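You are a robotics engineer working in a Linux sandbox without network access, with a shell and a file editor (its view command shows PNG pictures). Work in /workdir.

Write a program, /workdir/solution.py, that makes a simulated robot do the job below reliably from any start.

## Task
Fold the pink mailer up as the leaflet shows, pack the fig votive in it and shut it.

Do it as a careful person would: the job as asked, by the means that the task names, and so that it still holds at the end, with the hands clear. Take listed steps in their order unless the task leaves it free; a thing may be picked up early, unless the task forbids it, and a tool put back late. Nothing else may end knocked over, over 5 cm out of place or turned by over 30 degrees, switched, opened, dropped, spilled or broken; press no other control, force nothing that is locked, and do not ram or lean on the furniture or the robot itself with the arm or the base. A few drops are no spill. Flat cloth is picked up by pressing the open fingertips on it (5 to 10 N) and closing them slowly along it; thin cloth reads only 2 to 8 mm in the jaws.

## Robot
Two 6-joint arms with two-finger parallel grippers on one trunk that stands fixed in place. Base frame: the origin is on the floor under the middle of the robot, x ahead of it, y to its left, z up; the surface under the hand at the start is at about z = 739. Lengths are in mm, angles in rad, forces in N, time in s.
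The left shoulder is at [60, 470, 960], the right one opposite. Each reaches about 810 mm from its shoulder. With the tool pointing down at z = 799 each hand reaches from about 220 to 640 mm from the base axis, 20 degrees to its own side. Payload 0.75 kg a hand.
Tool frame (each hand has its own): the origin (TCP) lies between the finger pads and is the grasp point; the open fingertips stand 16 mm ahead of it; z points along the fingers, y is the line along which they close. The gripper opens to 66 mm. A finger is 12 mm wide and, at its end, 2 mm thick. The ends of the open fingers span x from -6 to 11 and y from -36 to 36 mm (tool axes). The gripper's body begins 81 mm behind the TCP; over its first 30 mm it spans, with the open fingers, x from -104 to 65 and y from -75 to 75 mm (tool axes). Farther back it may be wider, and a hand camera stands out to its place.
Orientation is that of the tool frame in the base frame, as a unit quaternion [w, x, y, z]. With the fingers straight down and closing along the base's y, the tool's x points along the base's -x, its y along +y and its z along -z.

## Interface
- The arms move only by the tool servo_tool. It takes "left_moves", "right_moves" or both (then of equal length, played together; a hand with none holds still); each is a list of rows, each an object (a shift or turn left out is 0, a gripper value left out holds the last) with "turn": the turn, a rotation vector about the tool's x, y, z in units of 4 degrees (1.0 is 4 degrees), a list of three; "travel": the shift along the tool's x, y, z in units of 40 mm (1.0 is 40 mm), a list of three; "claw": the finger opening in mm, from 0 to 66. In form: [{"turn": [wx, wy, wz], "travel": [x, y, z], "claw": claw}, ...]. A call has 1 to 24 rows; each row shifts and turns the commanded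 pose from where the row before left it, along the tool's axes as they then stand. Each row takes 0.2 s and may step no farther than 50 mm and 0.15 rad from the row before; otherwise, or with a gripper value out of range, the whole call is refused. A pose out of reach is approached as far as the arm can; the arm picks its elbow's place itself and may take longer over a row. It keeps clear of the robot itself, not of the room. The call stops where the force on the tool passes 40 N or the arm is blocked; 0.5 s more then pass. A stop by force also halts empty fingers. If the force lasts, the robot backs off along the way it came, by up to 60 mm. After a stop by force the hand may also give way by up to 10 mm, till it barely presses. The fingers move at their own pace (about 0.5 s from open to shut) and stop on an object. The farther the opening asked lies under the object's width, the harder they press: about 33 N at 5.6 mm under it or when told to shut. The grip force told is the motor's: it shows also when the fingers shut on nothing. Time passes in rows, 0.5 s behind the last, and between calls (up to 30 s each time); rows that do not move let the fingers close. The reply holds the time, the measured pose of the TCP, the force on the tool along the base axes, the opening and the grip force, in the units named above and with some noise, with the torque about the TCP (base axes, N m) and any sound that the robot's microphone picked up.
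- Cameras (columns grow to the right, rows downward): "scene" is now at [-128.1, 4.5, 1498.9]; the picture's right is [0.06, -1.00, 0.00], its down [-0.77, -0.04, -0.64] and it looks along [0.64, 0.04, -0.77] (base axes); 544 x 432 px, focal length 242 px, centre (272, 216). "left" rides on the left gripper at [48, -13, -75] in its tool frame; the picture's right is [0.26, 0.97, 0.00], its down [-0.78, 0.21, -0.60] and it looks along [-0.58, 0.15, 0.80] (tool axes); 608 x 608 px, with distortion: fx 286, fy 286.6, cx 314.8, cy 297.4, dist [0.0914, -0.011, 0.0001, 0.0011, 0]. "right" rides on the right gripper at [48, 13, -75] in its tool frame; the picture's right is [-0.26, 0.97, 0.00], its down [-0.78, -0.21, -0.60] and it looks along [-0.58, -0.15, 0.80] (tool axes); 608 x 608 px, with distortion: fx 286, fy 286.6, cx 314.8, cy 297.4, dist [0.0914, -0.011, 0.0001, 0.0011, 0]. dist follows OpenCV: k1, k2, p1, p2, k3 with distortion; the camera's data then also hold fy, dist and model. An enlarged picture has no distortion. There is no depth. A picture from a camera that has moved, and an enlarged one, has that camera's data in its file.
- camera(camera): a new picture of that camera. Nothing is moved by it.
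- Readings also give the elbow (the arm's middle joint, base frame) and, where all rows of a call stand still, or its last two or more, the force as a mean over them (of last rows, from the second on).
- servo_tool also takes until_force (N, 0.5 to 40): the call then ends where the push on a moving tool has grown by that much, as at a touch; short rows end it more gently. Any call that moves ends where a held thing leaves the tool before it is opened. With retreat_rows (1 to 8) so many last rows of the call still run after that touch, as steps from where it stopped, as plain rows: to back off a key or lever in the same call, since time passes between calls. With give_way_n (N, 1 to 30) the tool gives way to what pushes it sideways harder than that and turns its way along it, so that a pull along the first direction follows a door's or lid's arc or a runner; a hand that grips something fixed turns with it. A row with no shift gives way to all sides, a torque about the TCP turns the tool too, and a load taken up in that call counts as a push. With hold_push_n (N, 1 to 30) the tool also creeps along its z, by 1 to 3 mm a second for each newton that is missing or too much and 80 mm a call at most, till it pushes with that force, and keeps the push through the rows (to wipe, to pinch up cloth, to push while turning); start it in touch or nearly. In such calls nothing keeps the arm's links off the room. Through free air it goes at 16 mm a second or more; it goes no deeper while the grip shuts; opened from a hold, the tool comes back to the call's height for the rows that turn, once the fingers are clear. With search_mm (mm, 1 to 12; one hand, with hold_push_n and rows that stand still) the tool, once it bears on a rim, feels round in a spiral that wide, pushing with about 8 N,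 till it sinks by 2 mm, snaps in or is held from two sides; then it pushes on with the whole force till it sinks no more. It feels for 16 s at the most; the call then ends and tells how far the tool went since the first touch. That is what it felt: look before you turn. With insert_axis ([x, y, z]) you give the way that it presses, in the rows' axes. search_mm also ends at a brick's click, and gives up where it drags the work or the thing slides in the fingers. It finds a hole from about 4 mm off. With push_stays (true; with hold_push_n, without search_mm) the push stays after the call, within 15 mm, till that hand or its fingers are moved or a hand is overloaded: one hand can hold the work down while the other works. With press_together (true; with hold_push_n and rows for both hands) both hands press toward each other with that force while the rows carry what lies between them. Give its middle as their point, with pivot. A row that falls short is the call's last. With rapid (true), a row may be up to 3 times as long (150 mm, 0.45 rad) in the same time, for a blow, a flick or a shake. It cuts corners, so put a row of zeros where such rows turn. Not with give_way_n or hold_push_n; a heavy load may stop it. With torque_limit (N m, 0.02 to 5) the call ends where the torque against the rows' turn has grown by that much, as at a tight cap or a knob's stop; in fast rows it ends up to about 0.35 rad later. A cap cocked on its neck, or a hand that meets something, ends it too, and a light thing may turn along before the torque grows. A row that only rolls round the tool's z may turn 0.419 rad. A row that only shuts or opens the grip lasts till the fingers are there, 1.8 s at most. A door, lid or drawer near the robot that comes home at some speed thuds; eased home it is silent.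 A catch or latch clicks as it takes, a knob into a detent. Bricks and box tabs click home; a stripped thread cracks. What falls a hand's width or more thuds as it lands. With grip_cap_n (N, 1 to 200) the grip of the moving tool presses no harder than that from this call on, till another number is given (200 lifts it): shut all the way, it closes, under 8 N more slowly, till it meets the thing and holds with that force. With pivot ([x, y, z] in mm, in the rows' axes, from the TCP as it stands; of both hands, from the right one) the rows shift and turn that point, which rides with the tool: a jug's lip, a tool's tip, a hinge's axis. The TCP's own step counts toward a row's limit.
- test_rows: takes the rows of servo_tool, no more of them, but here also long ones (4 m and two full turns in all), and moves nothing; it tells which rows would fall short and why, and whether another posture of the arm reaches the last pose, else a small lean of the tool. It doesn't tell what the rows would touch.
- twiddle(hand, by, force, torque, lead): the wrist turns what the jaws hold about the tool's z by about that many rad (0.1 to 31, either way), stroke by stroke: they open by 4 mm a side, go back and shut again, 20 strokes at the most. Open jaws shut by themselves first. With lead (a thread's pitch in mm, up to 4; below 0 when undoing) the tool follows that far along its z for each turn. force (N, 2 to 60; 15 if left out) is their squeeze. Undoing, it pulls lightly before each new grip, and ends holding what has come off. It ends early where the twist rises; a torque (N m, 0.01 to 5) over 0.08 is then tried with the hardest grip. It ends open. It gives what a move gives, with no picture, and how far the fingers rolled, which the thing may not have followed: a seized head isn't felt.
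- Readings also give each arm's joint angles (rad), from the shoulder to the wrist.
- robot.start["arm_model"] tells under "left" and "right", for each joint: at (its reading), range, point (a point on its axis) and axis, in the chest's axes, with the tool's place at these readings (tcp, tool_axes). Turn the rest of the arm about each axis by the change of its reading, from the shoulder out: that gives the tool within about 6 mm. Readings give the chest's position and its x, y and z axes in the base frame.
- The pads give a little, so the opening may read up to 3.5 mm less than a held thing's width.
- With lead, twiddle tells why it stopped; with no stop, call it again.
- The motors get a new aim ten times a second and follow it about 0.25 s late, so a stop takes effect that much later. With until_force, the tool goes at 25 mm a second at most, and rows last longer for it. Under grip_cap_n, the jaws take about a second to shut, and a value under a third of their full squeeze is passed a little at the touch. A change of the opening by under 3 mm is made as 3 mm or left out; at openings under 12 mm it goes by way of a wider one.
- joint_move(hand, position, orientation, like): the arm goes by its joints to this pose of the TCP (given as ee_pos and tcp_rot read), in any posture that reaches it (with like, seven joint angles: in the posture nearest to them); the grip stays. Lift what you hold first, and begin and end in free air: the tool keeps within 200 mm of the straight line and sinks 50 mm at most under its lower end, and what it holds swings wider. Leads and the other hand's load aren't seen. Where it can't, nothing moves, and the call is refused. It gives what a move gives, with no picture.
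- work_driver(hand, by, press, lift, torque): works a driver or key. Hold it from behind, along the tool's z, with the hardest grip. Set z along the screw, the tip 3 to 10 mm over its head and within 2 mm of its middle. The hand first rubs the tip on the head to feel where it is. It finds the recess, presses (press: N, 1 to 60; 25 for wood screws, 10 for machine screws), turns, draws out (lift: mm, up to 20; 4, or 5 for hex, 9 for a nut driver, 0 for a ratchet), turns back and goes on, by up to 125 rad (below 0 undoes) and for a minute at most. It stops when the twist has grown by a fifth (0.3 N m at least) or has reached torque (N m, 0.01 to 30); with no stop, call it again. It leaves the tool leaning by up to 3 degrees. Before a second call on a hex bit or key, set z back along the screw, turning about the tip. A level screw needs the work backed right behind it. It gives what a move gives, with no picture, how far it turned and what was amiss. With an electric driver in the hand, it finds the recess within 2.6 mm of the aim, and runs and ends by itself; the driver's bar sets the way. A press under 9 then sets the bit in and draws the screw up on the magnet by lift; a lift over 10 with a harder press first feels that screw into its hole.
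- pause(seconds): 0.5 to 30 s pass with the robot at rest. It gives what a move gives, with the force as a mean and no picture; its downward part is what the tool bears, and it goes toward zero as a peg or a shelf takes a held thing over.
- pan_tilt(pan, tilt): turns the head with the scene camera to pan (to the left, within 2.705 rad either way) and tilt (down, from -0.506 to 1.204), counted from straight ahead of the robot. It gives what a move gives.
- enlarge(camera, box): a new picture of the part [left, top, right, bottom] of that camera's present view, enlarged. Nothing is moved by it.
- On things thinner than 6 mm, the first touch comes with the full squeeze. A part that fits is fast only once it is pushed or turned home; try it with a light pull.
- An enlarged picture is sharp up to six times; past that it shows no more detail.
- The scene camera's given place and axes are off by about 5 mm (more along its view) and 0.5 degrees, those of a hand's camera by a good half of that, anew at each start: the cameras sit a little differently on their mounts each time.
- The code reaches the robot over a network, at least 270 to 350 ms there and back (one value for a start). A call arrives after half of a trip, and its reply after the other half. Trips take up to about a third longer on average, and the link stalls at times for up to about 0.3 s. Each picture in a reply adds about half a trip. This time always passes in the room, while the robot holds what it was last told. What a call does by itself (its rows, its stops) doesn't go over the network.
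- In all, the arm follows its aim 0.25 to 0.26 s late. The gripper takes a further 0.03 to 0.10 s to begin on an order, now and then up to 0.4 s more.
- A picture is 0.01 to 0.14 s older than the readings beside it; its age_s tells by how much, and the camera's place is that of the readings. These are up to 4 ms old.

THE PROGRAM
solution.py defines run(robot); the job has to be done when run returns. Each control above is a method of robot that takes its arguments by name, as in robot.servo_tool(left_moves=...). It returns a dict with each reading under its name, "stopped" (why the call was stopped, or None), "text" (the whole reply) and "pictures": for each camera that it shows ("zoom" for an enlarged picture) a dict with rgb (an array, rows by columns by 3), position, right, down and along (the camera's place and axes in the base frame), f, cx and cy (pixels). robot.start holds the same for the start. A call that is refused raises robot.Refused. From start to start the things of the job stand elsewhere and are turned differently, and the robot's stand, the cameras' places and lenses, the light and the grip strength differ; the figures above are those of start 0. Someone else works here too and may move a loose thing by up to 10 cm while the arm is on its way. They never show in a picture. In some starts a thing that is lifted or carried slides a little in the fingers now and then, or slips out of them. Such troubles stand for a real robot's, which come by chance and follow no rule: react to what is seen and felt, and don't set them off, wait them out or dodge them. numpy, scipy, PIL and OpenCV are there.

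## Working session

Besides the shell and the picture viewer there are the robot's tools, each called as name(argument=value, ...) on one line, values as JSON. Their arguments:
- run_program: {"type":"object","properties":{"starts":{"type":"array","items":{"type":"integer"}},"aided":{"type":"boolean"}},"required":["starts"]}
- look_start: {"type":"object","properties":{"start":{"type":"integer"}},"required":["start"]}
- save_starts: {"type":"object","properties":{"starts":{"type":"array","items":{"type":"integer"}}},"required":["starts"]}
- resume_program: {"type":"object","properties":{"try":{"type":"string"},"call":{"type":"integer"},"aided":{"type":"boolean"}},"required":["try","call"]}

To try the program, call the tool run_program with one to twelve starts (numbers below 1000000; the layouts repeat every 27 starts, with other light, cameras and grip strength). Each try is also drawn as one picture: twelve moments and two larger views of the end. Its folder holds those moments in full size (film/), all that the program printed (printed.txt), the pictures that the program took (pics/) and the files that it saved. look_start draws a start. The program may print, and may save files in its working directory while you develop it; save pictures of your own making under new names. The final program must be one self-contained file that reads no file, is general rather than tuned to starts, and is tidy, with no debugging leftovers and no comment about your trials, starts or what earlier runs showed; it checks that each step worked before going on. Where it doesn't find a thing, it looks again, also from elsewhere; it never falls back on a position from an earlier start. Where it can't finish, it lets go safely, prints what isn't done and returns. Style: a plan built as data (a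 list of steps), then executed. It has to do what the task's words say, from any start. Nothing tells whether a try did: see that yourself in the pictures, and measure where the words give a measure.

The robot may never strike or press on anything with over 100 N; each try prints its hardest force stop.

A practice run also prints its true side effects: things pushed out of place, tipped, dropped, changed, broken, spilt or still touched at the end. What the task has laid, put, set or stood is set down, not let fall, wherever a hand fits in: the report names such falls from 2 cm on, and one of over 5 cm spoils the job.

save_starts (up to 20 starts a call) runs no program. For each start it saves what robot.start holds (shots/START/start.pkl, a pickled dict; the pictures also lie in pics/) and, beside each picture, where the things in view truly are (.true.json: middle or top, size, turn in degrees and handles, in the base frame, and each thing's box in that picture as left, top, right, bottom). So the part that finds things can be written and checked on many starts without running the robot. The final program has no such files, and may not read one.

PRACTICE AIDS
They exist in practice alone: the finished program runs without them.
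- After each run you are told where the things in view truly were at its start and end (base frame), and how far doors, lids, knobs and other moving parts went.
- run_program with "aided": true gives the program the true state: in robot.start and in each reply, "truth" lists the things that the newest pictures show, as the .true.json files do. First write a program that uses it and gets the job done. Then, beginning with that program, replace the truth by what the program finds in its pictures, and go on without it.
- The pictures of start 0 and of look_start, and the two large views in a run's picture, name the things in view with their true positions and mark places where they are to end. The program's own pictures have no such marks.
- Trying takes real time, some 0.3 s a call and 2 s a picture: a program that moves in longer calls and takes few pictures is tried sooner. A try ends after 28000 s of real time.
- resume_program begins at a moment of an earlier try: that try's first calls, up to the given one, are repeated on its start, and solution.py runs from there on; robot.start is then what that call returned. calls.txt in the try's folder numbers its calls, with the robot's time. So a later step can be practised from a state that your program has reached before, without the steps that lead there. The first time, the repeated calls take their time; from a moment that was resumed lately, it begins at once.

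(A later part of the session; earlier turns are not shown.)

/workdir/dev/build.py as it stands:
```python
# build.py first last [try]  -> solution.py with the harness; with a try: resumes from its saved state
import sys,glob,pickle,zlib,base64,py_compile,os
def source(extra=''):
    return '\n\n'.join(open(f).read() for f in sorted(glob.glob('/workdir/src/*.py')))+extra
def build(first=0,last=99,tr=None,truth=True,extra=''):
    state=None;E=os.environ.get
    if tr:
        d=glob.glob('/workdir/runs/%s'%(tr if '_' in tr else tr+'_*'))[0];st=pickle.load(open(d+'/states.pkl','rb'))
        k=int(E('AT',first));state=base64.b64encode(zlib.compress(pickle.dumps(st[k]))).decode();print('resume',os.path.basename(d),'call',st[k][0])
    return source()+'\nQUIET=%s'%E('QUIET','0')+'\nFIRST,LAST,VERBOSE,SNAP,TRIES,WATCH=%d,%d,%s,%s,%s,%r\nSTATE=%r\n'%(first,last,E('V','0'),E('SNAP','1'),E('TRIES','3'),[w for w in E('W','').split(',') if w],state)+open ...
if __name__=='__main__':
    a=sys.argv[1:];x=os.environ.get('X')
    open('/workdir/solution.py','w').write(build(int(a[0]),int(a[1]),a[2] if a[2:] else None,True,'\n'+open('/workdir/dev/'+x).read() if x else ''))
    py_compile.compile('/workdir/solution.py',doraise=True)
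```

run_program(starts=[11,12,13,14,15,17], aided=true)

```text
start 11: the program ran to its end; ended at 1042 s after 470 calls; force stops 0; side effects: none; picture: runs/071_start11/film.png
truly, at the start (base frame, mm): pink mailer middle [357.0, 159.0, 742.0], turned -45.0 degrees; fig votive middle [577.0, -18.0, 768.0], turned -37.0 degrees; pink mailer inside top [360.0, 162.0, 744.0], turned -45.0 degrees; pink mailer right front ear middle [375.0, 22.0, 742.0], turned to 0.0 degrees (shut 90.0, open 0.0); pink mailer left back ear middle [339.0, 297.0, 743.0], turned to -0.0 degrees (shut 90.0, open 0.0); pink mailer back wall middle [418.0, 220.0, 743.0], turned to 0.2 degrees (shut 90.0, open 0.0); pink mailer left outer wall middle [274.0, 243.0, 742.0], turned to -0.0 degrees (shut 90.0, open 0.0); pink mailer front wall middle [296.0, 99.0, 742.0], turned to 0.0 degrees (shut 90.0, open 0.0); grey silicone mat middle [446.0, 231.0, 741.0], turned -135.0 degrees; pink mailer left wall top middle [250.0, 266.0, 742.0], turned to -0.0 degrees (shut 90.0, open 0.0); pink mailer left lid wing middle [408.0, 350.0, 743.0], turned to 0.0 degrees (shut 90.0, open 0.0); pink mailer lid middle [478.0, 280.0, 743.0], turned to 0.1 degrees (shut 90.0, open 0.0); pink mailer left inner wall middle [228.0, 289.0, 742.0], turned to -0.0 degrees (shut 90.0, open 0.0); pink mailer left front ear middle [220.0, 177.0, 742.0], turned to 0.0 degrees (shut 90.0, open 0.0); pink mailer right outer wall middle [441.0, 76.0, 742.0], turned to -0.0 degrees (shut 90.0, open 0.0); pink mailer right back ear middle [495.0, 141.0, 743.0], turned to -0.0 degrees (shut 90.0, open 0.0)
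truly, at the end (base frame, mm): pink mailer middle [379.0, 110.0, 795.0], turned -98.0 degrees; fig votive middle [589.0, -12.0, 770.0], turned -36.0 degrees; pink mailer inside top [382.0, 110.0, 791.0], turned -98.0 degrees; pink mailer left front ear middle [407.0, 192.0, 834.0], turned to 89.5 degrees (shut 90.0, open 0.0); pink mailer left outer wall middle [420.0, 194.0, 805.0], turned to 89.6 degrees (shut 90.0, open 0.0); pink mailer left inner wall middle [420.0, 186.0, 805.0], turned to 96.1 degrees (shut 90.0, open 0.0); pink mailer front wall middle [387.0, 109.0, 858.0], turned to 89.4 degrees (shut 90.0, open 0.0); stencil wallet middle [495.0, 643.0, 904.0], turned -135.0 degrees; pink mailer left back ear middle [429.0, 189.0, 775.0], turned to 89.5 degrees (shut 90.0, open 0.0); grey silicone mat middle [446.0, 231.0, 741.0], turned -135.0 degrees; cling film box middle [396.0, 743.0, 930.0], turned -135.0 degrees; baking paper roll middle [440.0, 716.0, 886.0], turned -135.0 degrees; pink mailer left lid wing middle [523.0, 189.0, 759.0], turned to 1.1 degrees (shut 90.0, open 0.0); mailer leaflet middle [677.0, 380.0, 874.0], turned -45.0 degrees; olive craft mat middle [574.0, 493.0, 740.0], turned -135.0 degrees; pink mailer back wall middle [426.0, 103.0, 752.0], turned to 89.5 degrees (shut 90.0, open 0.0)
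truly, parts that move: pink mailer right front ear turns from 90 (shut) to 0 (open) degrees: 0 at the start, -10.7 to 155.4 on the way, 89.5 at the end; pink mailer left back ear turns from 90 (shut) to 0 (open) degrees: -0 at the start, -18.5 to 153.5 on the way, 89.5 at the end; pink mailer back wall turns from 90 (shut) to 0 (open) degrees: 0.2 at the start, -1.9 to 144.3 on the way, 89.5 at the end; pink mailer left outer wall turns from 90 (shut) to 0 (open) degrees: -0 at the start, -0 to 90.4 on the way, 89.6 at the end; pink mailer front wall turns from 90 (shut) to 0 (open) degrees: 0 at the start, 0 to 141.6 on the way, 89.4 at the end; pink mailer left wall top turns from 90 (shut) to 0 (open) degrees: -0 at the start, -0 to 98.5 on the way, 83.1 at the end; pink mailer left lid wing turns from 90 (shut) to 0 (open) degrees: 0 at the start, 0 to 1.4 on the way, 1.1 at the end; pink mailer lid turns from 90 (shut) to 0 (open) degrees: 0.1 at the start, -48.6 to 13.3 on the way, -23.7 at the end
== 14 TROUBLE the mailer is not to be seen as it ought to stand ['take_hold:742', 'hold_ear:1176', 'let_go:750']
== 16 TROUBLE a hand fell short of its aim ['pack_votive:1407', 'put_votive:1385', 'carry_votive:1355', 'glide:644', 'glide:384', 'move:378']
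== 16 TROUBLE a hand fell short of its aim ['pack_votive:1407', 'put_votive:1385', 'carry_votive:1355', 'glide:644', 'glide:384', 'move:378']
== 16 FAILED the mailer is not to be seen as it ought to stand
== 16 SUM f=89 b=90 lid=-24 tuck=0 Llidw=1 Lo=90 Lt=83 Li=96 Rlidw=-2 Ro=90 Rt=81 Ri=98

start 12: the program ran to its end; ended at 1361 s after 556 calls; force stops 0; side effects: none; picture: runs/071_start12/film.png
truly, at the start (base frame, mm): pink mailer middle [428.0, 88.0, 742.0], turned -45.0 degrees; fig votive middle [648.0, -89.0, 768.0], turned -37.0 degrees; pink mailer inside top [431.0, 91.0, 744.0], turned -45.0 degrees; pink mailer left wall top middle [321.0, 195.0, 742.0], turned to -0.0 degrees (shut 90.0, open 0.0); pink mailer left outer wall middle [344.0, 172.0, 742.0], turned to -0.0 degrees (shut 90.0, open 0.0); pink mailer left back ear middle [410.0, 226.0, 743.0], turned to -0.0 degrees (shut 90.0, open 0.0); pink mailer left inner wall middle [298.0, 218.0, 742.0], turned to -0.0 degrees (shut 90.0, open 0.0); pink mailer left front ear middle [290.0, 106.0, 742.0], turned to 0.0 degrees (shut 90.0, open 0.0); pink mailer left lid wing middle [479.0, 279.0, 743.0], turned to 0.0 degrees (shut 90.0, open 0.0); pink mailer back wall middle [489.0, 149.0, 743.0], turned to 0.2 degrees (shut 90.0, open 0.0); grey silicone mat middle [517.0, 160.0, 741.0], turned -135.0 degrees; pink mailer lid middle [548.0, 209.0, 743.0], turned to 0.1 degrees (shut 90.0, open 0.0); pink mailer front wall middle [367.0, 28.0, 742.0], turned to 0.0 degrees (shut 90.0, open 0.0); pink mailer right front ear middle [446.0, -49.0, 742.0], turned to 0.0 degrees (shut 90.0, open 0.0); pink mailer tuck flap middle [605.0, 266.0, 744.0], turned to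 -0.0 degrees (shut 90.0, open 0.0); pink mailer right back ear middle [565.0, 71.0, 743.0], turned to -0.0 degrees (shut 90.0, open 0.0)
truly, at the end (base frame, mm): pink mailer middle [355.0, 74.0, 742.0], turned -86.0 degrees; fig votive middle [368.0, 51.0, 761.0], turned -52.0 degrees; pink mailer inside top [359.0, 75.0, 744.0], turned -86.0 degrees; pink mailer left wall top middle [349.0, 159.0, 801.0], turned to 84.8 degrees (shut 90.0, open 0.0); stencil wallet middle [567.0, 573.0, 903.0], turned -134.0 degrees; cling film box middle [468.0, 672.0, 929.0], turned -134.0 degrees; pink mailer left outer wall middle [349.0, 163.0, 772.0], turned to 89.5 degrees (shut 90.0, open 0.0); pink mailer left inner wall middle [349.0, 156.0, 773.0], turned to 94.5 degrees (shut 90.0, open 0.0); pink mailer left back ear middle [380.0, 161.0, 770.0], turned to 89.5 degrees (shut 90.0, open 0.0); pink mailer left lid wing middle [350.0, 149.0, 778.0], turned to 96.4 degrees (shut 90.0, open 0.0); pink mailer left front ear middle [317.0, 157.0, 771.0], turned to 89.5 degrees (shut 90.0, open 0.0); baking paper roll middle [512.0, 646.0, 886.0], turned -134.0 degrees; pink mailer lid middle [355.0, 74.0, 799.0], turned to 90.9 degrees (shut 90.0, open 0.0); pink mailer back wall middle [411.0, 78.0, 772.0], turned to 91.2 degrees (shut 90.0, open 0.0); grey silicone mat middle [517.0, 160.0, 741.0], turned -135.0 degrees; pink mailer tuck flap middle [301.0, 71.0, 771.0], turned to 88.7 degrees (shut 90.0, open 0.0)
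truly, parts that move: pink mailer left wall top turns from 90 (shut) to 0 (open) degrees: -0 at the start, -0 to 98.3 on the way, 84.8 at the end; pink mailer left outer wall turns from 90 (shut) to 0 (open) degrees: -0 at the start, -0.2 to 90.4 on the way, 89.5 at the end; pink mailer left back ear turns from 90 (shut) to 0 (open) degrees: -0 at the start, -27.8 to 154.4 on the way, 89.5 at the end; pink mailer left inner wall turns from 90 (shut) to 0 (open) degrees: -0 at the start, -0 to 109.4 on the way, 94.5 at the end; pink mailer left front ear turns from 90 (shut) to 0 (open) degrees: 0 at the start, -12.4 to 158 on the way, 89.5 at the end; pink mailer left lid wing turns from 90 (shut) to 0 (open) degrees: 0 at the start, -0.4 to 165 on the way, 96.4 at the end; pink mailer back wall turns from 90 (shut) to 0 (open) degrees: 0.2 at the start, -2.4 to 148 on the way, 91.2 at the end; pink mailer lid turns from 90 (shut) to 0 (open) degrees: 0.1 at the start, -55.9 to 90.9 on the way, 90.9 at the end
== 5 lTROUBLE the front wall does not stay up []
== 21 SUM f=89 b=91 lid=91 tuck=89 Llidw=96 Lo=90 Lt=85 Li=94 Rlidw=97 Ro=90 Rt=81 Ri=98

start 13: the program ran to its end; ended at 461 s after 212 calls; force stops 0; side effects: none; picture: runs/071_start13/film.png
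truly, at the start (base frame, mm): pink mailer middle [357.0, 88.0, 742.0], turned -45.0 degrees; fig votive middle [577.0, -89.0, 768.0], turned -37.0 degrees; pink mailer inside top [360.0, 91.0, 744.0], turned -45.0 degrees; pink mailer right front ear middle [375.0, -49.0, 742.0], turned to 0.0 degrees (shut 90.0, open 0.0); pink mailer front wall middle [296.0, 28.0, 742.0], turned to 0.0 degrees (shut 90.0, open 0.0); pink mailer right outer wall middle [441.0, 5.0, 742.0], turned to -0.0 degrees (shut 90.0, open 0.0); pink mailer right wall top middle [464.0, -18.0, 742.0], turned to -0.0 degrees (shut 90.0, open 0.0); pink mailer right inner wall middle [487.0, -41.0, 742.0], turned to -0.0 degrees (shut 90.0, open 0.0); cedar votive middle [524.0, -156.0, 767.0], turned -57.0 degrees; pink mailer left outer wall middle [274.0, 172.0, 742.0], turned to -0.0 degrees (shut 90.0, open 0.0); pink mailer left back ear middle [339.0, 226.0, 743.0], turned to -0.0 degrees (shut 90.0, open 0.0); pink mailer left wall top middle [250.0, 195.0, 742.0], turned to -0.0 degrees (shut 90.0, open 0.0); pink mailer back wall middle [418.0, 149.0, 743.0], turned to 0.2 degrees (shut 90.0, open 0.0); pink mailer left front ear middle [220.0, 106.0, 742.0], turned to 0.0 degrees (shut 90.0, open 0.0); pink mailer left inner wall middle [228.0, 218.0, 742.0], turned to -0.0 degrees (shut 90.0, open 0.0); grey silicone mat middle [446.0, 160.0, 741.0], turned -135.0 degrees
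truly, at the end (base frame, mm): pink mailer middle [345.0, 111.0, 742.0], turned -46.0 degrees; fig votive middle [577.0, -89.0, 768.0], turned -37.0 degrees; pink mailer inside top [347.0, 114.0, 744.0], turned -46.0 degrees; stencil wallet middle [493.0, 570.0, 906.0], turned -135.0 degrees; pink mailer left lid wing middle [399.0, 301.0, 744.0], turned to 1.3 degrees (shut 90.0, open 0.0); cling film box middle [395.0, 671.0, 932.0], turned -135.0 degrees; pink mailer left back ear middle [329.0, 249.0, 743.0], turned to 1.1 degrees (shut 90.0, open 0.0); baking paper roll middle [439.0, 644.0, 887.0], turned -135.0 degrees; pink mailer left inner wall middle [217.0, 243.0, 742.0], turned to 0.1 degrees (shut 90.0, open 0.0); pink mailer left wall top middle [240.0, 220.0, 742.0], turned to -0.2 degrees (shut 90.0, open 0.0); pink mailer left outer wall middle [263.0, 196.0, 742.0], turned to 0.1 degrees (shut 90.0, open 0.0); pink mailer lid middle [467.0, 230.0, 743.0], turned to 0.1 degrees (shut 90.0, open 0.0); pink mailer tuck flap middle [525.0, 286.0, 744.0], turned to -0.2 degrees (shut 90.0, open 0.0); pink mailer back wall middle [407.0, 171.0, 743.0], turned to 0.2 degrees (shut 90.0, open 0.0); pink mailer left front ear middle [225.0, 148.0, 770.0], turned to -1.1 degrees (shut 90.0, open 0.0); grey silicone mat middle [446.0, 160.0, 741.0], turned -135.0 degrees
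truly, parts that move: pink mailer right front ear turns from 90 (shut) to 0 (open) degrees: 0 at the start, -10.6 to 0 on the way, -1.1 at the end; pink mailer front wall turns from 90 (shut) to 0 (open) degrees: 0 at the start, 0 to 141.5 on the way, 83 at the end; pink mailer right outer wall turns from 90 (shut) to 0 (open) degrees: -0 at the start, -0 to 0.7 on the way, 0.2 at the end; pink mailer right wall top turns from 90 (shut) to 0 (open) degrees: -0 at the start, -0 to -0 on the way, 0 at the end; pink mailer right inner wall turns from 90 (shut) to 0 (open) degrees: -0 at the start, -0 to -0 on the way, 0 at the end; pink mailer left outer wall turns from 90 (shut) to 0 (open) degrees: -0 at the start, -0 to 0.7 on the way, 0.1 at the end; pink mailer left back ear turns from 90 (shut) to 0 (open) degrees: -0 at the start, -0 to 1.1 on the way, 1.1 at the end; pink mailer left wall top turns from 90 (shut) to 0 (open) degrees: -0 at the start, -0.2 to -0 on the way, -0.2 at the end
== 7 rTROUBLE the left hand does not hold the card ['take_hold:742', 'hold_to_heel:1047']
== 7 rFAILED the mailer is not to be seen as it ought to stand
== 7 rSUM f=83 b=0 lid=0 tuck=-0 Llidw=1 Lo=0 Lt=-0 Li=0 Rlidw=0 Ro=0 Rt=0 Ri=0

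start 14: the program ran to its end; ended at 1237 s after 502 calls; force stops 0; side effects: none; picture: runs/071_start14/film.png
truly, at the start (base frame, mm): pink mailer middle [392.0, 53.0, 742.0], turned -45.0 degrees; fig votive middle [612.0, -124.0, 768.0], turned -37.0 degrees; pink mailer inside top [395.0, 56.0, 744.0], turned -45.0 degrees; pink mailer left outer wall middle [309.0, 137.0, 742.0], turned to -0.0 degrees (shut 90.0, open 0.0); pink mailer left wall top middle [286.0, 160.0, 742.0], turned to -0.0 degrees (shut 90.0, open 0.0); pink mailer left back ear middle [375.0, 191.0, 743.0], turned to -0.0 degrees (shut 90.0, open 0.0); pink mailer right front ear middle [410.0, -84.0, 742.0], turned to 0.0 degrees (shut 90.0, open 0.0); pink mailer left inner wall middle [263.0, 183.0, 742.0], turned to -0.0 degrees (shut 90.0, open 0.0); pink mailer left front ear middle [255.0, 71.0, 742.0], turned to 0.0 degrees (shut 90.0, open 0.0); cedar votive middle [559.0, -192.0, 767.0], turned -57.0 degrees; pink mailer back wall middle [453.0, 114.0, 743.0], turned to 0.2 degrees (shut 90.0, open 0.0); pink mailer front wall middle [332.0, -8.0, 742.0], turned to 0.0 degrees (shut 90.0, open 0.0); grey silicone mat middle [482.0, 125.0, 741.0], turned -135.0 degrees; pink mailer left lid wing middle [444.0, 244.0, 743.0], turned to 0.0 degrees (shut 90.0, open 0.0); pink mailer right wall top middle [499.0, -54.0, 742.0], turned to -0.0 degrees (shut 90.0, open 0.0); pink mailer right inner wall middle [522.0, -76.0, 742.0], turned to -0.0 degrees (shut 90.0, open 0.0)
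truly, at the end (base frame, mm): pink mailer middle [354.0, 13.0, 742.0], turned -85.0 degrees; fig votive middle [365.0, -11.0, 761.0], turned -64.0 degrees; pink mailer inside top [358.0, 13.0, 744.0], turned -85.0 degrees; stencil wallet middle [531.0, 538.0, 904.0], turned -134.0 degrees; cling film box middle [432.0, 637.0, 930.0], turned -134.0 degrees; baking paper roll middle [476.0, 611.0, 886.0], turned -134.0 degrees; grey woven basket middle [497.0, 649.0, 858.0], turned -134.0 degrees; pink mailer left wall top middle [347.0, 98.0, 801.0], turned to 87.4 degrees (shut 90.0, open 0.0); pink mailer right wall top middle [361.0, -72.0, 802.0], turned to 80.8 degrees (shut 90.0, open 0.0); pink mailer left outer wall middle [347.0, 101.0, 772.0], turned to 89.5 degrees (shut 90.0, open 0.0); pink mailer left back ear middle [378.0, 100.0, 770.0], turned to 89.5 degrees (shut 90.0, open 0.0); cedar votive middle [559.0, -192.0, 767.0], turned -57.0 degrees; pink mailer left inner wall middle [347.0, 94.0, 772.0], turned to 91.9 degrees (shut 90.0, open 0.0); pink mailer left front ear middle [315.0, 95.0, 771.0], turned to 89.5 degrees (shut 90.0, open 0.0); pink mailer left lid wing middle [348.0, 88.0, 777.0], turned to 95.5 degrees (shut 90.0, open 0.0); black brush case middle [579.0, 657.0, 892.0], turned -134.0 degrees
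truly, parts that move: pink mailer left outer wall turns from 90 (shut) to 0 (open) degrees: -0 at the start, -0 to 90.5 on the way, 89.5 at the end; pink mailer left wall top turns from 90 (shut) to 0 (open) degrees: -0 at the start, -0 to 98 on the way, 87.4 at the end; pink mailer left back ear turns from 90 (shut) to 0 (open) degrees: -0 at the start, -27.8 to 154.4 on the way, 89.5 at the end; pink mailer right front ear turns from 90 (shut) to 0 (open) degrees: 0 at the start, -11.3 to 155.7 on the way, 89.5 at the end; pink mailer left inner wall turns from 90 (shut) to 0 (open) degrees: -0 at the start, -0 to 109.8 on the way, 91.9 at the end; pink mailer left front ear turns from 90 (shut) to 0 (open) degrees: 0 at the start, -11.3 to 157 on the way, 89.5 at the end; pink mailer back wall turns from 90 (shut) to 0 (open) degrees: 0.2 at the start, -2.7 to 147.7 on the way, 91.1 at the end; pink mailer front wall turns from 90 (shut) to 0 (open) degrees: 0 at the start, 0 to 141.8 on the way, 89.3 at the end
== 21 SUM f=89 b=91 lid=91 tuck=88 Llidw=96 Lo=90 Lt=87 Li=92 Rlidw=99 Ro=90 Rt=81 Ri=98

start 15: the program ran to its end; ended at 1188 s after 489 calls; force stops 0; side effects: none; picture: runs/071_start15/film.png
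truly, at the start (base frame, mm): pink mailer middle [428.0, 88.0, 742.0], turned -45.0 degrees; fig votive middle [648.0, -89.0, 768.0], turned -37.0 degrees; pink mailer inside top [431.0, 91.0, 744.0], turned -45.0 degrees; pink mailer right front ear middle [446.0, -49.0, 742.0], turned to 0.0 degrees (shut 90.0, open 0.0); cedar votive middle [595.0, -156.0, 767.0], turned -57.0 degrees; pink mailer front wall middle [367.0, 28.0, 742.0], turned to 0.0 degrees (shut 90.0, open 0.0); pink mailer left outer wall middle [344.0, 172.0, 742.0], turned to -0.0 degrees (shut 90.0, open 0.0); pink mailer left wall top middle [321.0, 195.0, 742.0], turned to -0.0 degrees (shut 90.0, open 0.0); pink mailer left front ear middle [290.0, 106.0, 742.0], turned to 0.0 degrees (shut 90.0, open 0.0); pink mailer right wall top middle [534.0, -18.0, 742.0], turned to -0.0 degrees (shut 90.0, open 0.0); pink mailer right outer wall middle [511.0, 5.0, 742.0], turned to -0.0 degrees (shut 90.0, open 0.0); pink mailer left inner wall middle [298.0, 218.0, 742.0], turned to -0.0 degrees (shut 90.0, open 0.0); pink mailer right inner wall middle [557.0, -41.0, 742.0], turned to -0.0 degrees (shut 90.0, open 0.0); pink mailer left back ear middle [410.0, 226.0, 743.0], turned to -0.0 degrees (shut 90.0, open 0.0); pink mailer back wall middle [489.0, 149.0, 743.0], turned to 0.2 degrees (shut 90.0, open 0.0); votive board middle [647.0, -95.0, 746.0], turned -45.0 degrees
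truly, at the end (base frame, mm): pink mailer middle [356.0, 83.0, 742.0], turned -88.0 degrees; fig votive middle [364.0, 60.0, 761.0], turned -52.0 degrees; pink mailer inside top [360.0, 83.0, 744.0], turned -88.0 degrees; pink mailer left wall top middle [352.0, 168.0, 802.0], turned to 82.1 degrees (shut 90.0, open 0.0); stencil wallet middle [566.0, 573.0, 904.0], turned -135.0 degrees; pink mailer left outer wall middle [352.0, 171.0, 772.0], turned to 89.6 degrees (shut 90.0, open 0.0); cling film box middle [467.0, 672.0, 930.0], turned -135.0 degrees; pink mailer left inner wall middle [352.0, 164.0, 773.0], turned to 97.1 degrees (shut 90.0, open 0.0); pink mailer left front ear middle [320.0, 167.0, 771.0], turned to 89.5 degrees (shut 90.0, open 0.0); pink mailer left lid wing middle [353.0, 157.0, 777.0], turned to 96.5 degrees (shut 90.0, open 0.0); pink mailer left back ear middle [383.0, 169.0, 770.0], turned to 89.5 degrees (shut 90.0, open 0.0); baking paper roll middle [512.0, 646.0, 886.0], turned -135.0 degrees; pink mailer lid middle [356.0, 83.0, 799.0], turned to 91.2 degrees (shut 90.0, open 0.0); pink mailer back wall middle [411.0, 85.0, 772.0], turned to 91.2 degrees (shut 90.0, open 0.0); pink mailer front wall middle [299.0, 80.0, 771.0], turned to 89.2 degrees (shut 90.0, open 0.0); pink mailer tuck flap middle [302.0, 81.0, 770.0], turned to 88.4 degrees (shut 90.0, open 0.0)
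truly, parts that move: pink mailer right front ear turns from 90 (shut) to 0 (open) degrees: 0 at the start, -11 to 155 on the way, 89.5 at the end; pink mailer front wall turns from 90 (shut) to 0 (open) degrees: 0 at the start, 0 to 141.7 on the way, 89.2 at the end; pink mailer left outer wall turns from 90 (shut) to 0 (open) degrees: -0 at the start, -0 to 90.4 on the way, 89.6 at the end; pink mailer left wall top turns from 90 (shut) to 0 (open) degrees: -0 at the start, -0 to 98 on the way, 82.1 at the end; pink mailer left front ear turns from 90 (shut) to 0 (open) degrees: 0 at the start, -11 to 158 on the way, 89.5 at the end; pink mailer right wall top turns from 90 (shut) to 0 (open) degrees: -0 at the start, -0 to 98.5 on the way, 81.4 at the end; pink mailer right outer wall turns from 90 (shut) to 0 (open) degrees: -0 at the start, -0.8 to 90.4 on the way, 89.6 at the end; pink mailer left inner wall turns from 90 (shut) to 0 (open) degrees: -0 at the start, -0 to 109.8 on the way, 97.1 at the end
== 21 SUM f=89 b=91 lid=91 tuck=88 Llidw=96 Lo=90 Lt=82 Li=97 Rlidw=96 Ro=90 Rt=81 Ri=98

start 17: the program ran to its end; ended at 1263 s after 505 calls; force stops 0; side effects: none; picture: runs/071_start17/film.png
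truly, at the start (base frame, mm): pink mailer middle [392.0, 53.0, 742.0], turned -45.0 degrees; fig votive middle [612.0, -125.0, 768.0], turned -37.0 degrees; pink mailer inside top [395.0, 56.0, 744.0], turned -45.0 degrees; pink mailer left outer wall middle [309.0, 136.0, 742.0], turned to -0.0 degrees (shut 90.0, open 0.0); pink mailer left wall top middle [286.0, 160.0, 742.0], turned to -0.0 degrees (shut 90.0, open 0.0); pink mailer left back ear middle [375.0, 191.0, 743.0], turned to -0.0 degrees (shut 90.0, open 0.0); pink mailer left inner wall middle [263.0, 183.0, 742.0], turned to -0.0 degrees (shut 90.0, open 0.0); pink mailer left front ear middle [255.0, 71.0, 742.0], turned to 0.0 degrees (shut 90.0, open 0.0); pink mailer back wall middle [453.0, 114.0, 743.0], turned to 0.2 degrees (shut 90.0, open 0.0); pink mailer front wall middle [332.0, -8.0, 742.0], turned to 0.0 degrees (shut 90.0, open 0.0); grey silicone mat middle [482.0, 124.0, 741.0], turned -135.0 degrees; pink mailer left lid wing middle [444.0, 244.0, 743.0], turned to 0.0 degrees (shut 90.0, open 0.0); pink mailer lid middle [513.0, 174.0, 743.0], turned to 0.1 degrees (shut 90.0, open 0.0); pink mailer right outer wall middle [476.0, -30.0, 742.0], turned to -0.0 degrees (shut 90.0, open 0.0); pink mailer right back ear middle [530.0, 35.0, 743.0], turned to -0.0 degrees (shut 90.0, open 0.0); pink mailer right front ear middle [410.0, -85.0, 742.0], turned to 0.0 degrees (shut 90.0, open 0.0)
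truly, at the end (base frame, mm): pink mailer middle [352.0, 3.0, 742.0], turned -85.0 degrees; fig votive middle [361.0, -21.0, 761.0], turned -53.0 degrees; pink mailer inside top [356.0, 3.0, 744.0], turned -85.0 degrees; cling film box middle [432.0, 637.0, 929.0], turned -134.0 degrees; baking paper roll middle [476.0, 611.0, 886.0], turned -134.0 degrees; grey woven basket middle [497.0, 649.0, 858.0], turned -134.0 degrees; pink mailer right wall top middle [359.0, -82.0, 802.0], turned to 81.1 degrees (shut 90.0, open 0.0); pink mailer left wall top middle [345.0, 88.0, 801.0], turned to 84.9 degrees (shut 90.0, open 0.0); cedar votive middle [559.0, -192.0, 767.0], turned -57.0 degrees; pink mailer right outer wall middle [359.0, -85.0, 772.0], turned to 89.6 degrees (shut 90.0, open 0.0); black brush case middle [579.0, 657.0, 892.0], turned -134.0 degrees; pink mailer right front ear middle [327.0, -85.0, 771.0], turned to 89.5 degrees (shut 90.0, open 0.0); pink mailer left outer wall middle [344.0, 91.0, 772.0], turned to 89.5 degrees (shut 90.0, open 0.0); pink mailer right inner wall middle [359.0, -78.0, 773.0], turned to 98.1 degrees (shut 90.0, open 0.0); pink mailer left back ear middle [376.0, 90.0, 770.0], turned to 89.5 degrees (shut 90.0, open 0.0); pink mailer left inner wall middle [345.0, 84.0, 773.0], turned to 94.4 degrees (shut 90.0, open 0.0)
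truly, parts that move: pink mailer left outer wall turns from 90 (shut) to 0 (open) degrees: -0 at the start, -0 to 90.5 on the way, 89.5 at the end; pink mailer left wall top turns from 90 (shut) to 0 (open) degrees: -0 at the start, -0 to 98 on the way, 84.9 at the end; pink mailer left back ear turns from 90 (shut) to 0 (open) degrees: -0 at the start, -24.2 to 153.4 on the way, 89.5 at the end; pink mailer left inner wall turns from 90 (shut) to 0 (open) degrees: -0 at the start, -0 to 109.7 on the way, 94.4 at the end; pink mailer left front ear turns from 90 (shut) to 0 (open) degrees: 0 at the start, -11.7 to 154.1 on the way, 89.5 at the end; pink mailer back wall turns from 90 (shut) to 0 (open) degrees: 0.2 at the start, -2.3 to 146.4 on the way, 91.1 at the end; pink mailer front wall turns from 90 (shut) to 0 (open) degrees: 0 at the start, 0 to 142 on the way, 89.3 at the end; pink mailer left lid wing turns from 90 (shut) to 0 (open) degrees: 0 at the start, -0.6 to 162.4 on the way, 94.8 at the end
== 21 SUM f=89 b=91 lid=91 tuck=89 Llidw=95 Lo=90 Lt=85 Li=94 Rlidw=100 Ro=90 Rt=81 Ri=98
```

```bash
cd /workdir/runs; echo 13; sed -n '/== 7/,$p' 071_start13/trace.txt | cut -c1-200; echo 12; sed -n '/== 5/,/== 6/p' 071_start12/trace.txt | cut -c1-130; echo 11;  sed -n '/== 14/,/holds/p;/== 16/,$p' 071_start11/trace.txt | cut -c1-200; grep work 071*/trace.txt | grep -v ==
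```

```text
13
== 7 raise the back wall (193, 417s)
   [200 stop: row 16 (left hand): the held thing left the tool; the commanded ]
  heeled box -55,-24,0 59/0 f=83 Rfe=-1 |l -44,-57,74 e-1,1,0 r0,0,0 F0,1,1 g0 
TROUBLE the left hand does not hold the card ['take_hold:742', 'hold_to_heel:1047']
  TROUBLE the left hand does not hold the card box -55,-24,0 59/0 |l -44,-57,74 e-1,1,0 r0,0,0 F0,1,1 g0 
  seen 379 0.04 err 58,-46,-59 lid+46 b+122
  seen 390 0.07 err 24,-48,-51 lid+52 b+122
  seen 315 0.12 err -72,-4,-89 lid+58 b+104
  seen 412 0.15 err -40,4,-79 lid+61 b+116
  seen 445 0.11 err -81,80,-95 lid+31 b+75
  seen 296 0.16 err -81,68,-95 lid+31 b+75
FAILED the mailer is not to be seen as it ought to stand
SUM f=83 b=0 lid=0 tuck=-0 Llidw=1 Lo=0 Lt=-0 Li=0 Rlidw=0 Ro=0 Rt=0 Ri=0
12
== 5 lift the front wall (113, 201s)
  stroked 12 box 0,0,0 0/0 f=14 |l -24,-84,10 e1,-3,1 r0,-1,0 F15,-3,14 g59 
  stroked 24 box -1,-1,0 0/0 f=0 |l -28,-68,7 e-3,11,-8 r1,0,0 F3,6,16 g18 
  rests 2 box 0,0,0 0/0 |l -24,-90,5 e0,0,-3 r0,0,0 F-1,1,-5 g66 
  stroked 12 box 0,0,0 0/0 f=15 |l -27,-83,10 e-2,-1,1 r0,0,0 F4,-1,17 g61 
  stroked 24 box 0,0,0 0/0 f=28 |l -27,-81,16 e-2,-1,1 r0,0,0 F-6,0,25 g61 
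  rests 12 box 0,0,0 0/0 f=12 |l -25,-90,9 e0,-1,0 r0,0,0 F0,1,-5 g66 
  stroked 12 box -1,0,0 0/0 f=27 |l -25,-83,10 e0,-2,1 r0,0,0 F3,-4,9 g57 
  stroked 24 box -1,0,0 0/0 f=38 |l -26,-81,15 e-1,-3,0 r0,-1,0 F1,-3,17 g55 
  stroked 36 box -1,0,0 0/0 f=50 |l -25,-79,20 e0,-3,0 r1,-1,-1 F-13,-2,22 g54 
  stroked 48 box -1,0,0 0/0 f=61 |l -25,-75,24 e0,-3,0 r1,-1,0 F-16,-5,22 g54 
  rests 34 box -1,0,0 0/0 f=34 |l -26,-88,8 e-1,-1,-1 r0,0,0 F2,0,-5 g66 
  stroked 12 box -1,0,0 0/0 f=64 |l -25,-72,7 e0,7,-2 r1,0,0 F14,3,10 g32 
  rests 35 box 0,0,0 0/0 f=35 |l -25,-87,9 e0,-1,0 r0,0,0 F-1,0,-5 g66 
  stroked 12 box 0,-1,0 0/0 f=63 |l -27,-73,7 e-2,6,-2 r1,0,0 F1,2,8 g33 
  rests 35 box 0,0,0 0/0 f=35 |l -26,-85,7 e-1,1,-2 r0,0,0 F-2,1,-4 g66 
  stroked 12 box 0,0,0 0/0 f=65 |l -24,-72,7 e1,7,-2 r1,-1,0 F12,3,8 g32 
  rests 36 box 0,0,0 0/0 f=35 |l -23,-87,9 e1,-1,0 r0,0,0 F-1,1,-4 g66 
TROUBLE the front wall does not stay up []
  TROUBLE the front wall does not stay up box 0,0,0 0/0 |l -25,-86,9 e0,0,0 r0,0,0 F3,-1,0 g66 
  stroked 12 box 0,0,0 0/0 f=67 |l -42,-71,7 e-2,8,-2 r1,0,0 F6,4,9 g29 
  rests 37 box 0,0,0 0/0 f=36 |l -39,-87,9 e1,0,0 r0,0,0 F-1,1,-4 g66 
   [222 stop: row 7 (left hand): the held thing left the tool; the commanded p]
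   [225 stop: row 3 (left hand): the held thing left the tool; the commanded p]
  wedged box -1,-7,0 0/0 f=86 |l -42,-63,4 e-2,-8,0 r0,0,0 F9,-5,3 g3 
  end box 0,0,0 0/0 
== 6 set the front wall (235, 479s)
11
== 14 lock the left inner wall (321, 763s)
  down box 0,0,0 0/0 b=92 lid=-26 Rbe=91 Rt=1 Ri=1 |l -43,-59,31 e-1,0,-1 r0,0,0 F-2,1,8 g2 |r 85,31,35 e0,1,7 r0,0,0 F-9,8,4 g2 
  holds box 0,-1,4 0/4 f=92 b=84 |l -43,-59,31 e-1,0,-1 r0,0,0 F-2,0,9 g2 |r 85,33,45 e0,-1,8 r0,0,0 F9,-6,0 g2 
== 16 pack the fig votive (403, 921s)
found 579,-16,746 err [ 5.4  4.7 -3.5]
label [576.6 -14.3 780.8] 22.5 575,-18,749 err [ 1.6  2.2 -0.8]
label [574.6 -18.4 783.5] 22.0 574,-19,749 err [ 1.   1.2 -0.4]
  there -109 40 box -1,-2,0 0/0 b=89 |r 69,194,27 e0,-1,1 r0,0,0 F8,-12,3 g66 
   [425 right short: that pose from this posture; short by 17.0 mm and 0.052 rad)]
  down box 0,-2,0 0/0 fig 69,196,50/3 |r 62,199,52 e-7,3,25 r2,1,0 F3,-4,3 g49 
TROUBLE a hand fell short of its aim ['pack_votive:1407', 'put_votive:1385', 'carry_votive:1355', 'glide:644', 'glide:384', 'move:378']
  TROUBLE a hand fell short of its aim box 0,-2,0 0/0 fig 68,197,27/0 |r 61,199,53 e-8,4,27 r2,1,0 F2,-3,1 g66 
found 584,-8,746 err [ 5.5  4.8 -3.5]
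label [583.2  -7.4 780.8] 22.5 580,-11,749 err [ 2.1  1.5 -0.6]
label [580.  -11.3 783.7] 21.8 580,-11,749 err [ 1.5  0.9 -0.5]
  there -124 40 box -56,-29,34 -8/37 lid=-28 |r 62,203,26 e0,0,0 r0,0,0 F-9,12,-4 g66 
   [455 right short:  that pose from this posture; short by 9.0 mm and 0.017 rad)]
  down box -53,-4,52 -8/69 fig 70,205,46/2 lid=-24 |r 63,210,44 e0,7,18 r1,0,-1 F3,-2,2 g48 
TROUBLE a hand fell short of its aim ['pack_votive:1407', 'put_votive:1385', 'carry_votive:1355', 'glide:644', 'glide:384', 'move:378']
  TROUBLE a hand fell short of its aim box -53,-4,53 -8/69 fig 70,205,29/6 |r 61,211,47 e-1,8,20 r2,0,-1 F3,-3,0 g66 
  seen 435 0.01 err 59,11,7 
  seen 363 0.09 err 48,-16,18 
  seen 461 0.20 err -21,79,-2 
  seen 484 0.21 err -19,75,2 
  seen 467 0.19 err -19,76,2 
  seen 458 0.20 err -20,90,2 
FAILED the mailer is not to be seen as it ought to stand
SUM f=89 b=90 lid=-24 tuck=0 Llidw=1 Lo=90 Lt=83 Li=96 Rlidw=-2 Ro=90 Rt=81 Ri=98
071_start11/trace.txt:  work [380.  55.]
071_start12/trace.txt:  work [360.  75.]
071_start13/trace.txt:  work [355.  14.]
071_start14/trace.txt:  work [350.  13.]
071_start15/trace.txt:  work [355.  83.]
071_start17/trace.txt:  work [350.  16.]
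```

```bash
cd /workdir; wc -l src/*.py dev/build.py dev/harness.py; cat src/a_geometry.py
```

```text
  142 src/a_geometry.py
  273 src/b_arm.py
  185 src/c_sight.py
  232 src/d_job.py
   94 src/d_setup.py
  153 src/e_steps.py
  160 src/f_sides.py
  157 src/g_votive.py
  126 src/h_lid.py
   68 src/p_plan.py
   14 dev/build.py
  142 dev/harness.py
 1746 total
"""Folds the pink mailer, packs the fig votive in it and shuts it.

The mailer's frame has its origin under the middle of its floor, u to the right, v toward the lid and z up.
Moves for one side are written for the right side and mirrored for the left.
Lengths are in mm, forces in N, couples in N m, and angles in degrees except for the arms' joints.
"""
import copy
import re
from collections import namedtuple
from contextlib import suppress
from functools import partial

import cv2
import numpy as np
from scipy.ndimage import map_coordinates
from scipy.spatial.transform import Rotation


class Failed(Exception):
    """A step could not be done."""


# ---------------------------------------------------------------- geometry

U, V, Z = np.eye(3)
NONE = np.zeros(3)
SIGN = {'left': -1, 'right': 1}
OTHER = {'left': 'right', 'right': 'left'}
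inv, norm = np.linalg.inv, np.linalg.norm


def sin(degrees):
    return np.sin(np.radians(degrees))


def cos(degrees):
    return np.cos(np.radians(degrees))


def unit(vector):
    return np.asarray(vector, float) / norm(vector)


def pose(position=NONE, axes=np.eye(3)):
    T = np.eye(4)
    T[:3, :3], T[:3, 3] = axes, position
    return T


def spun(vector):
    """The rotation matrix of a rotation vector (rad)."""
    return cv2.Rodrigues(np.array(vector, float))[0]


def spin_of(axes):
    """The rotation vector (rad) of a rotation matrix."""
    return Rotation.from_matrix(axes).as_rotvec()


def turn(axis, degrees, point=NONE):
    """The motion that turns about an axis through a point."""
    R = spun(unit(axis) * np.radians(degrees))
    return pose(point - R @ point, R)


def moved(T, points):
    return np.asarray(points, float) @ T[:3, :3].T + T[:3, 3]


def between(A, B, part):
    return pose(A[:3, 3] + (B[:3, 3] - A[:3, 3]) * part, A[:3, :3] @ spun(spin_of(A[:3, :3].T @ B[:3, :3]) * part))


def apart(A, B):
    """The distance (mm) and the angle (rad) between two poses."""
    return norm(A[:3, 3] - B[:3, 3]), norm(spin_of(A[:3, :3].T @ B[:3, :3]))


def hand_at(position, along, camera, point=NONE):
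    """The pose with the fingers pointing `along`, the camera on the side `camera`, and `point` of the tip at `position`."""
    z = unit(along)
    y = unit(np.cross(z, camera))
    R = np.column_stack([np.cross(y, z), y, z])
    return pose(position - R @ point, R)


def span(first, last, step):
    """Evenly spaced values from first to last, both included, no farther apart than step."""
    return np.linspace(first, last, int(np.ceil(abs(last - first) / step)) + 1)


# ---------------------------------------------------------------- the mailer

CARD = 3.0
WALL_V, WALL_RISE, LID_V, TUCK_V = 56.5, 58.2, 115.7, 225.4
EAR_U, WING_U, OUTER_U, TOP_U, INNER_U, END_U = 84.9, 77.1, 88.3, 147.4, 154.1, 212.0
Panel = namedtuple('Panel', 'parent point axis outline')


def die_cut():
    """The panels of the flat blank, parents first: the crease that joins each to its parent, and its outline."""
    def whole(half):
        return half + [(-u, v) for u, v in half[::-1]]

    def panel(parent, u, v, axis, outline):
        points = np.array([(*corner, CARD / 2) for corner in outline])
        counterclockwise = np.cross(points, np.roll(points, -1, axis=0))[:, 2].sum() > 0
        return Panel(parent, np.array([u, v, CARD / 2]), axis, points if counterclockwise else points[::-1])

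    rim = WALL_V + WALL_RISE
    ear = [(EAR_U, 59.5), (133.5, 59.5), (137, 63), (137, 98), (112, 112.5), (EAR_U, 114)]
    wing = [(WING_U, 118), (90, 119), (103, 128), (127, 163), (127, 201), (WING_U, 218)]
    panels = {
        'floor': panel(None, 0, 0, U, whole([(OUTER_U, -WALL_V), (OUTER_U, WALL_V)])),
        'front wall': panel('floor', 0, -WALL_V, -U, whole([(EAR_U, -rim), (EAR_U, -WALL_V)])),
        'back wall': panel('floor', 0, WALL_V, U, whole([(EAR_U, WALL_V), (EAR_U, LID_V)])),
        'lid': panel('back wall', 0, LID_V, U, whole([(WING_U, LID_V), (WING_U, TUCK_V)])),
        'tuck flap': panel('lid', 0, TUCK_V, U, whole([(73, TUCK_V), (73, 258), (70, 268), (62, 276), (52, 278)])),
    }
    for side, s in SIGN.items():
        for name, parent, u, outline in [
                ('front ear', 'front wall', EAR_U, [(u, -v) for u, v in ear]),
                ('back ear', 'back wall', EAR_U, ear),
                ('lid wing', 'lid', WING_U, wing),
                ('outer wall', 'floor', OUTER_U, [(OUTER_U, -58), (TOP_U, -58), (TOP_U, 58), (OUTER_U, 58)]),
                ('wall top', f'{side} outer wall', TOP_U, [(TOP_U, -54), (INNER_U, -54), (INNER_U, 54), (TOP_U, 54)]),
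                ('inner wall', f'{side} wall top', INNER_U, [(INNER_U, -54), (END_U, -51), (END_U, 51), (INNER_U, 54)])]:
            panels[f'{side} {name}'] = panel(parent, s * u, 0, -s * V, [(s * a, b) for a, b in outline])
    return panels


PANELS = die_cut()


def folded(angles):
    """Where each panel is, as a motion from its place in the flat blank."""
    places = {}
    for name, panel in PANELS.items():
        places[name] = places.get(panel.parent, np.eye(4)) @ turn(panel.axis, angles.get(name, 0), panel.point)
    return places
```

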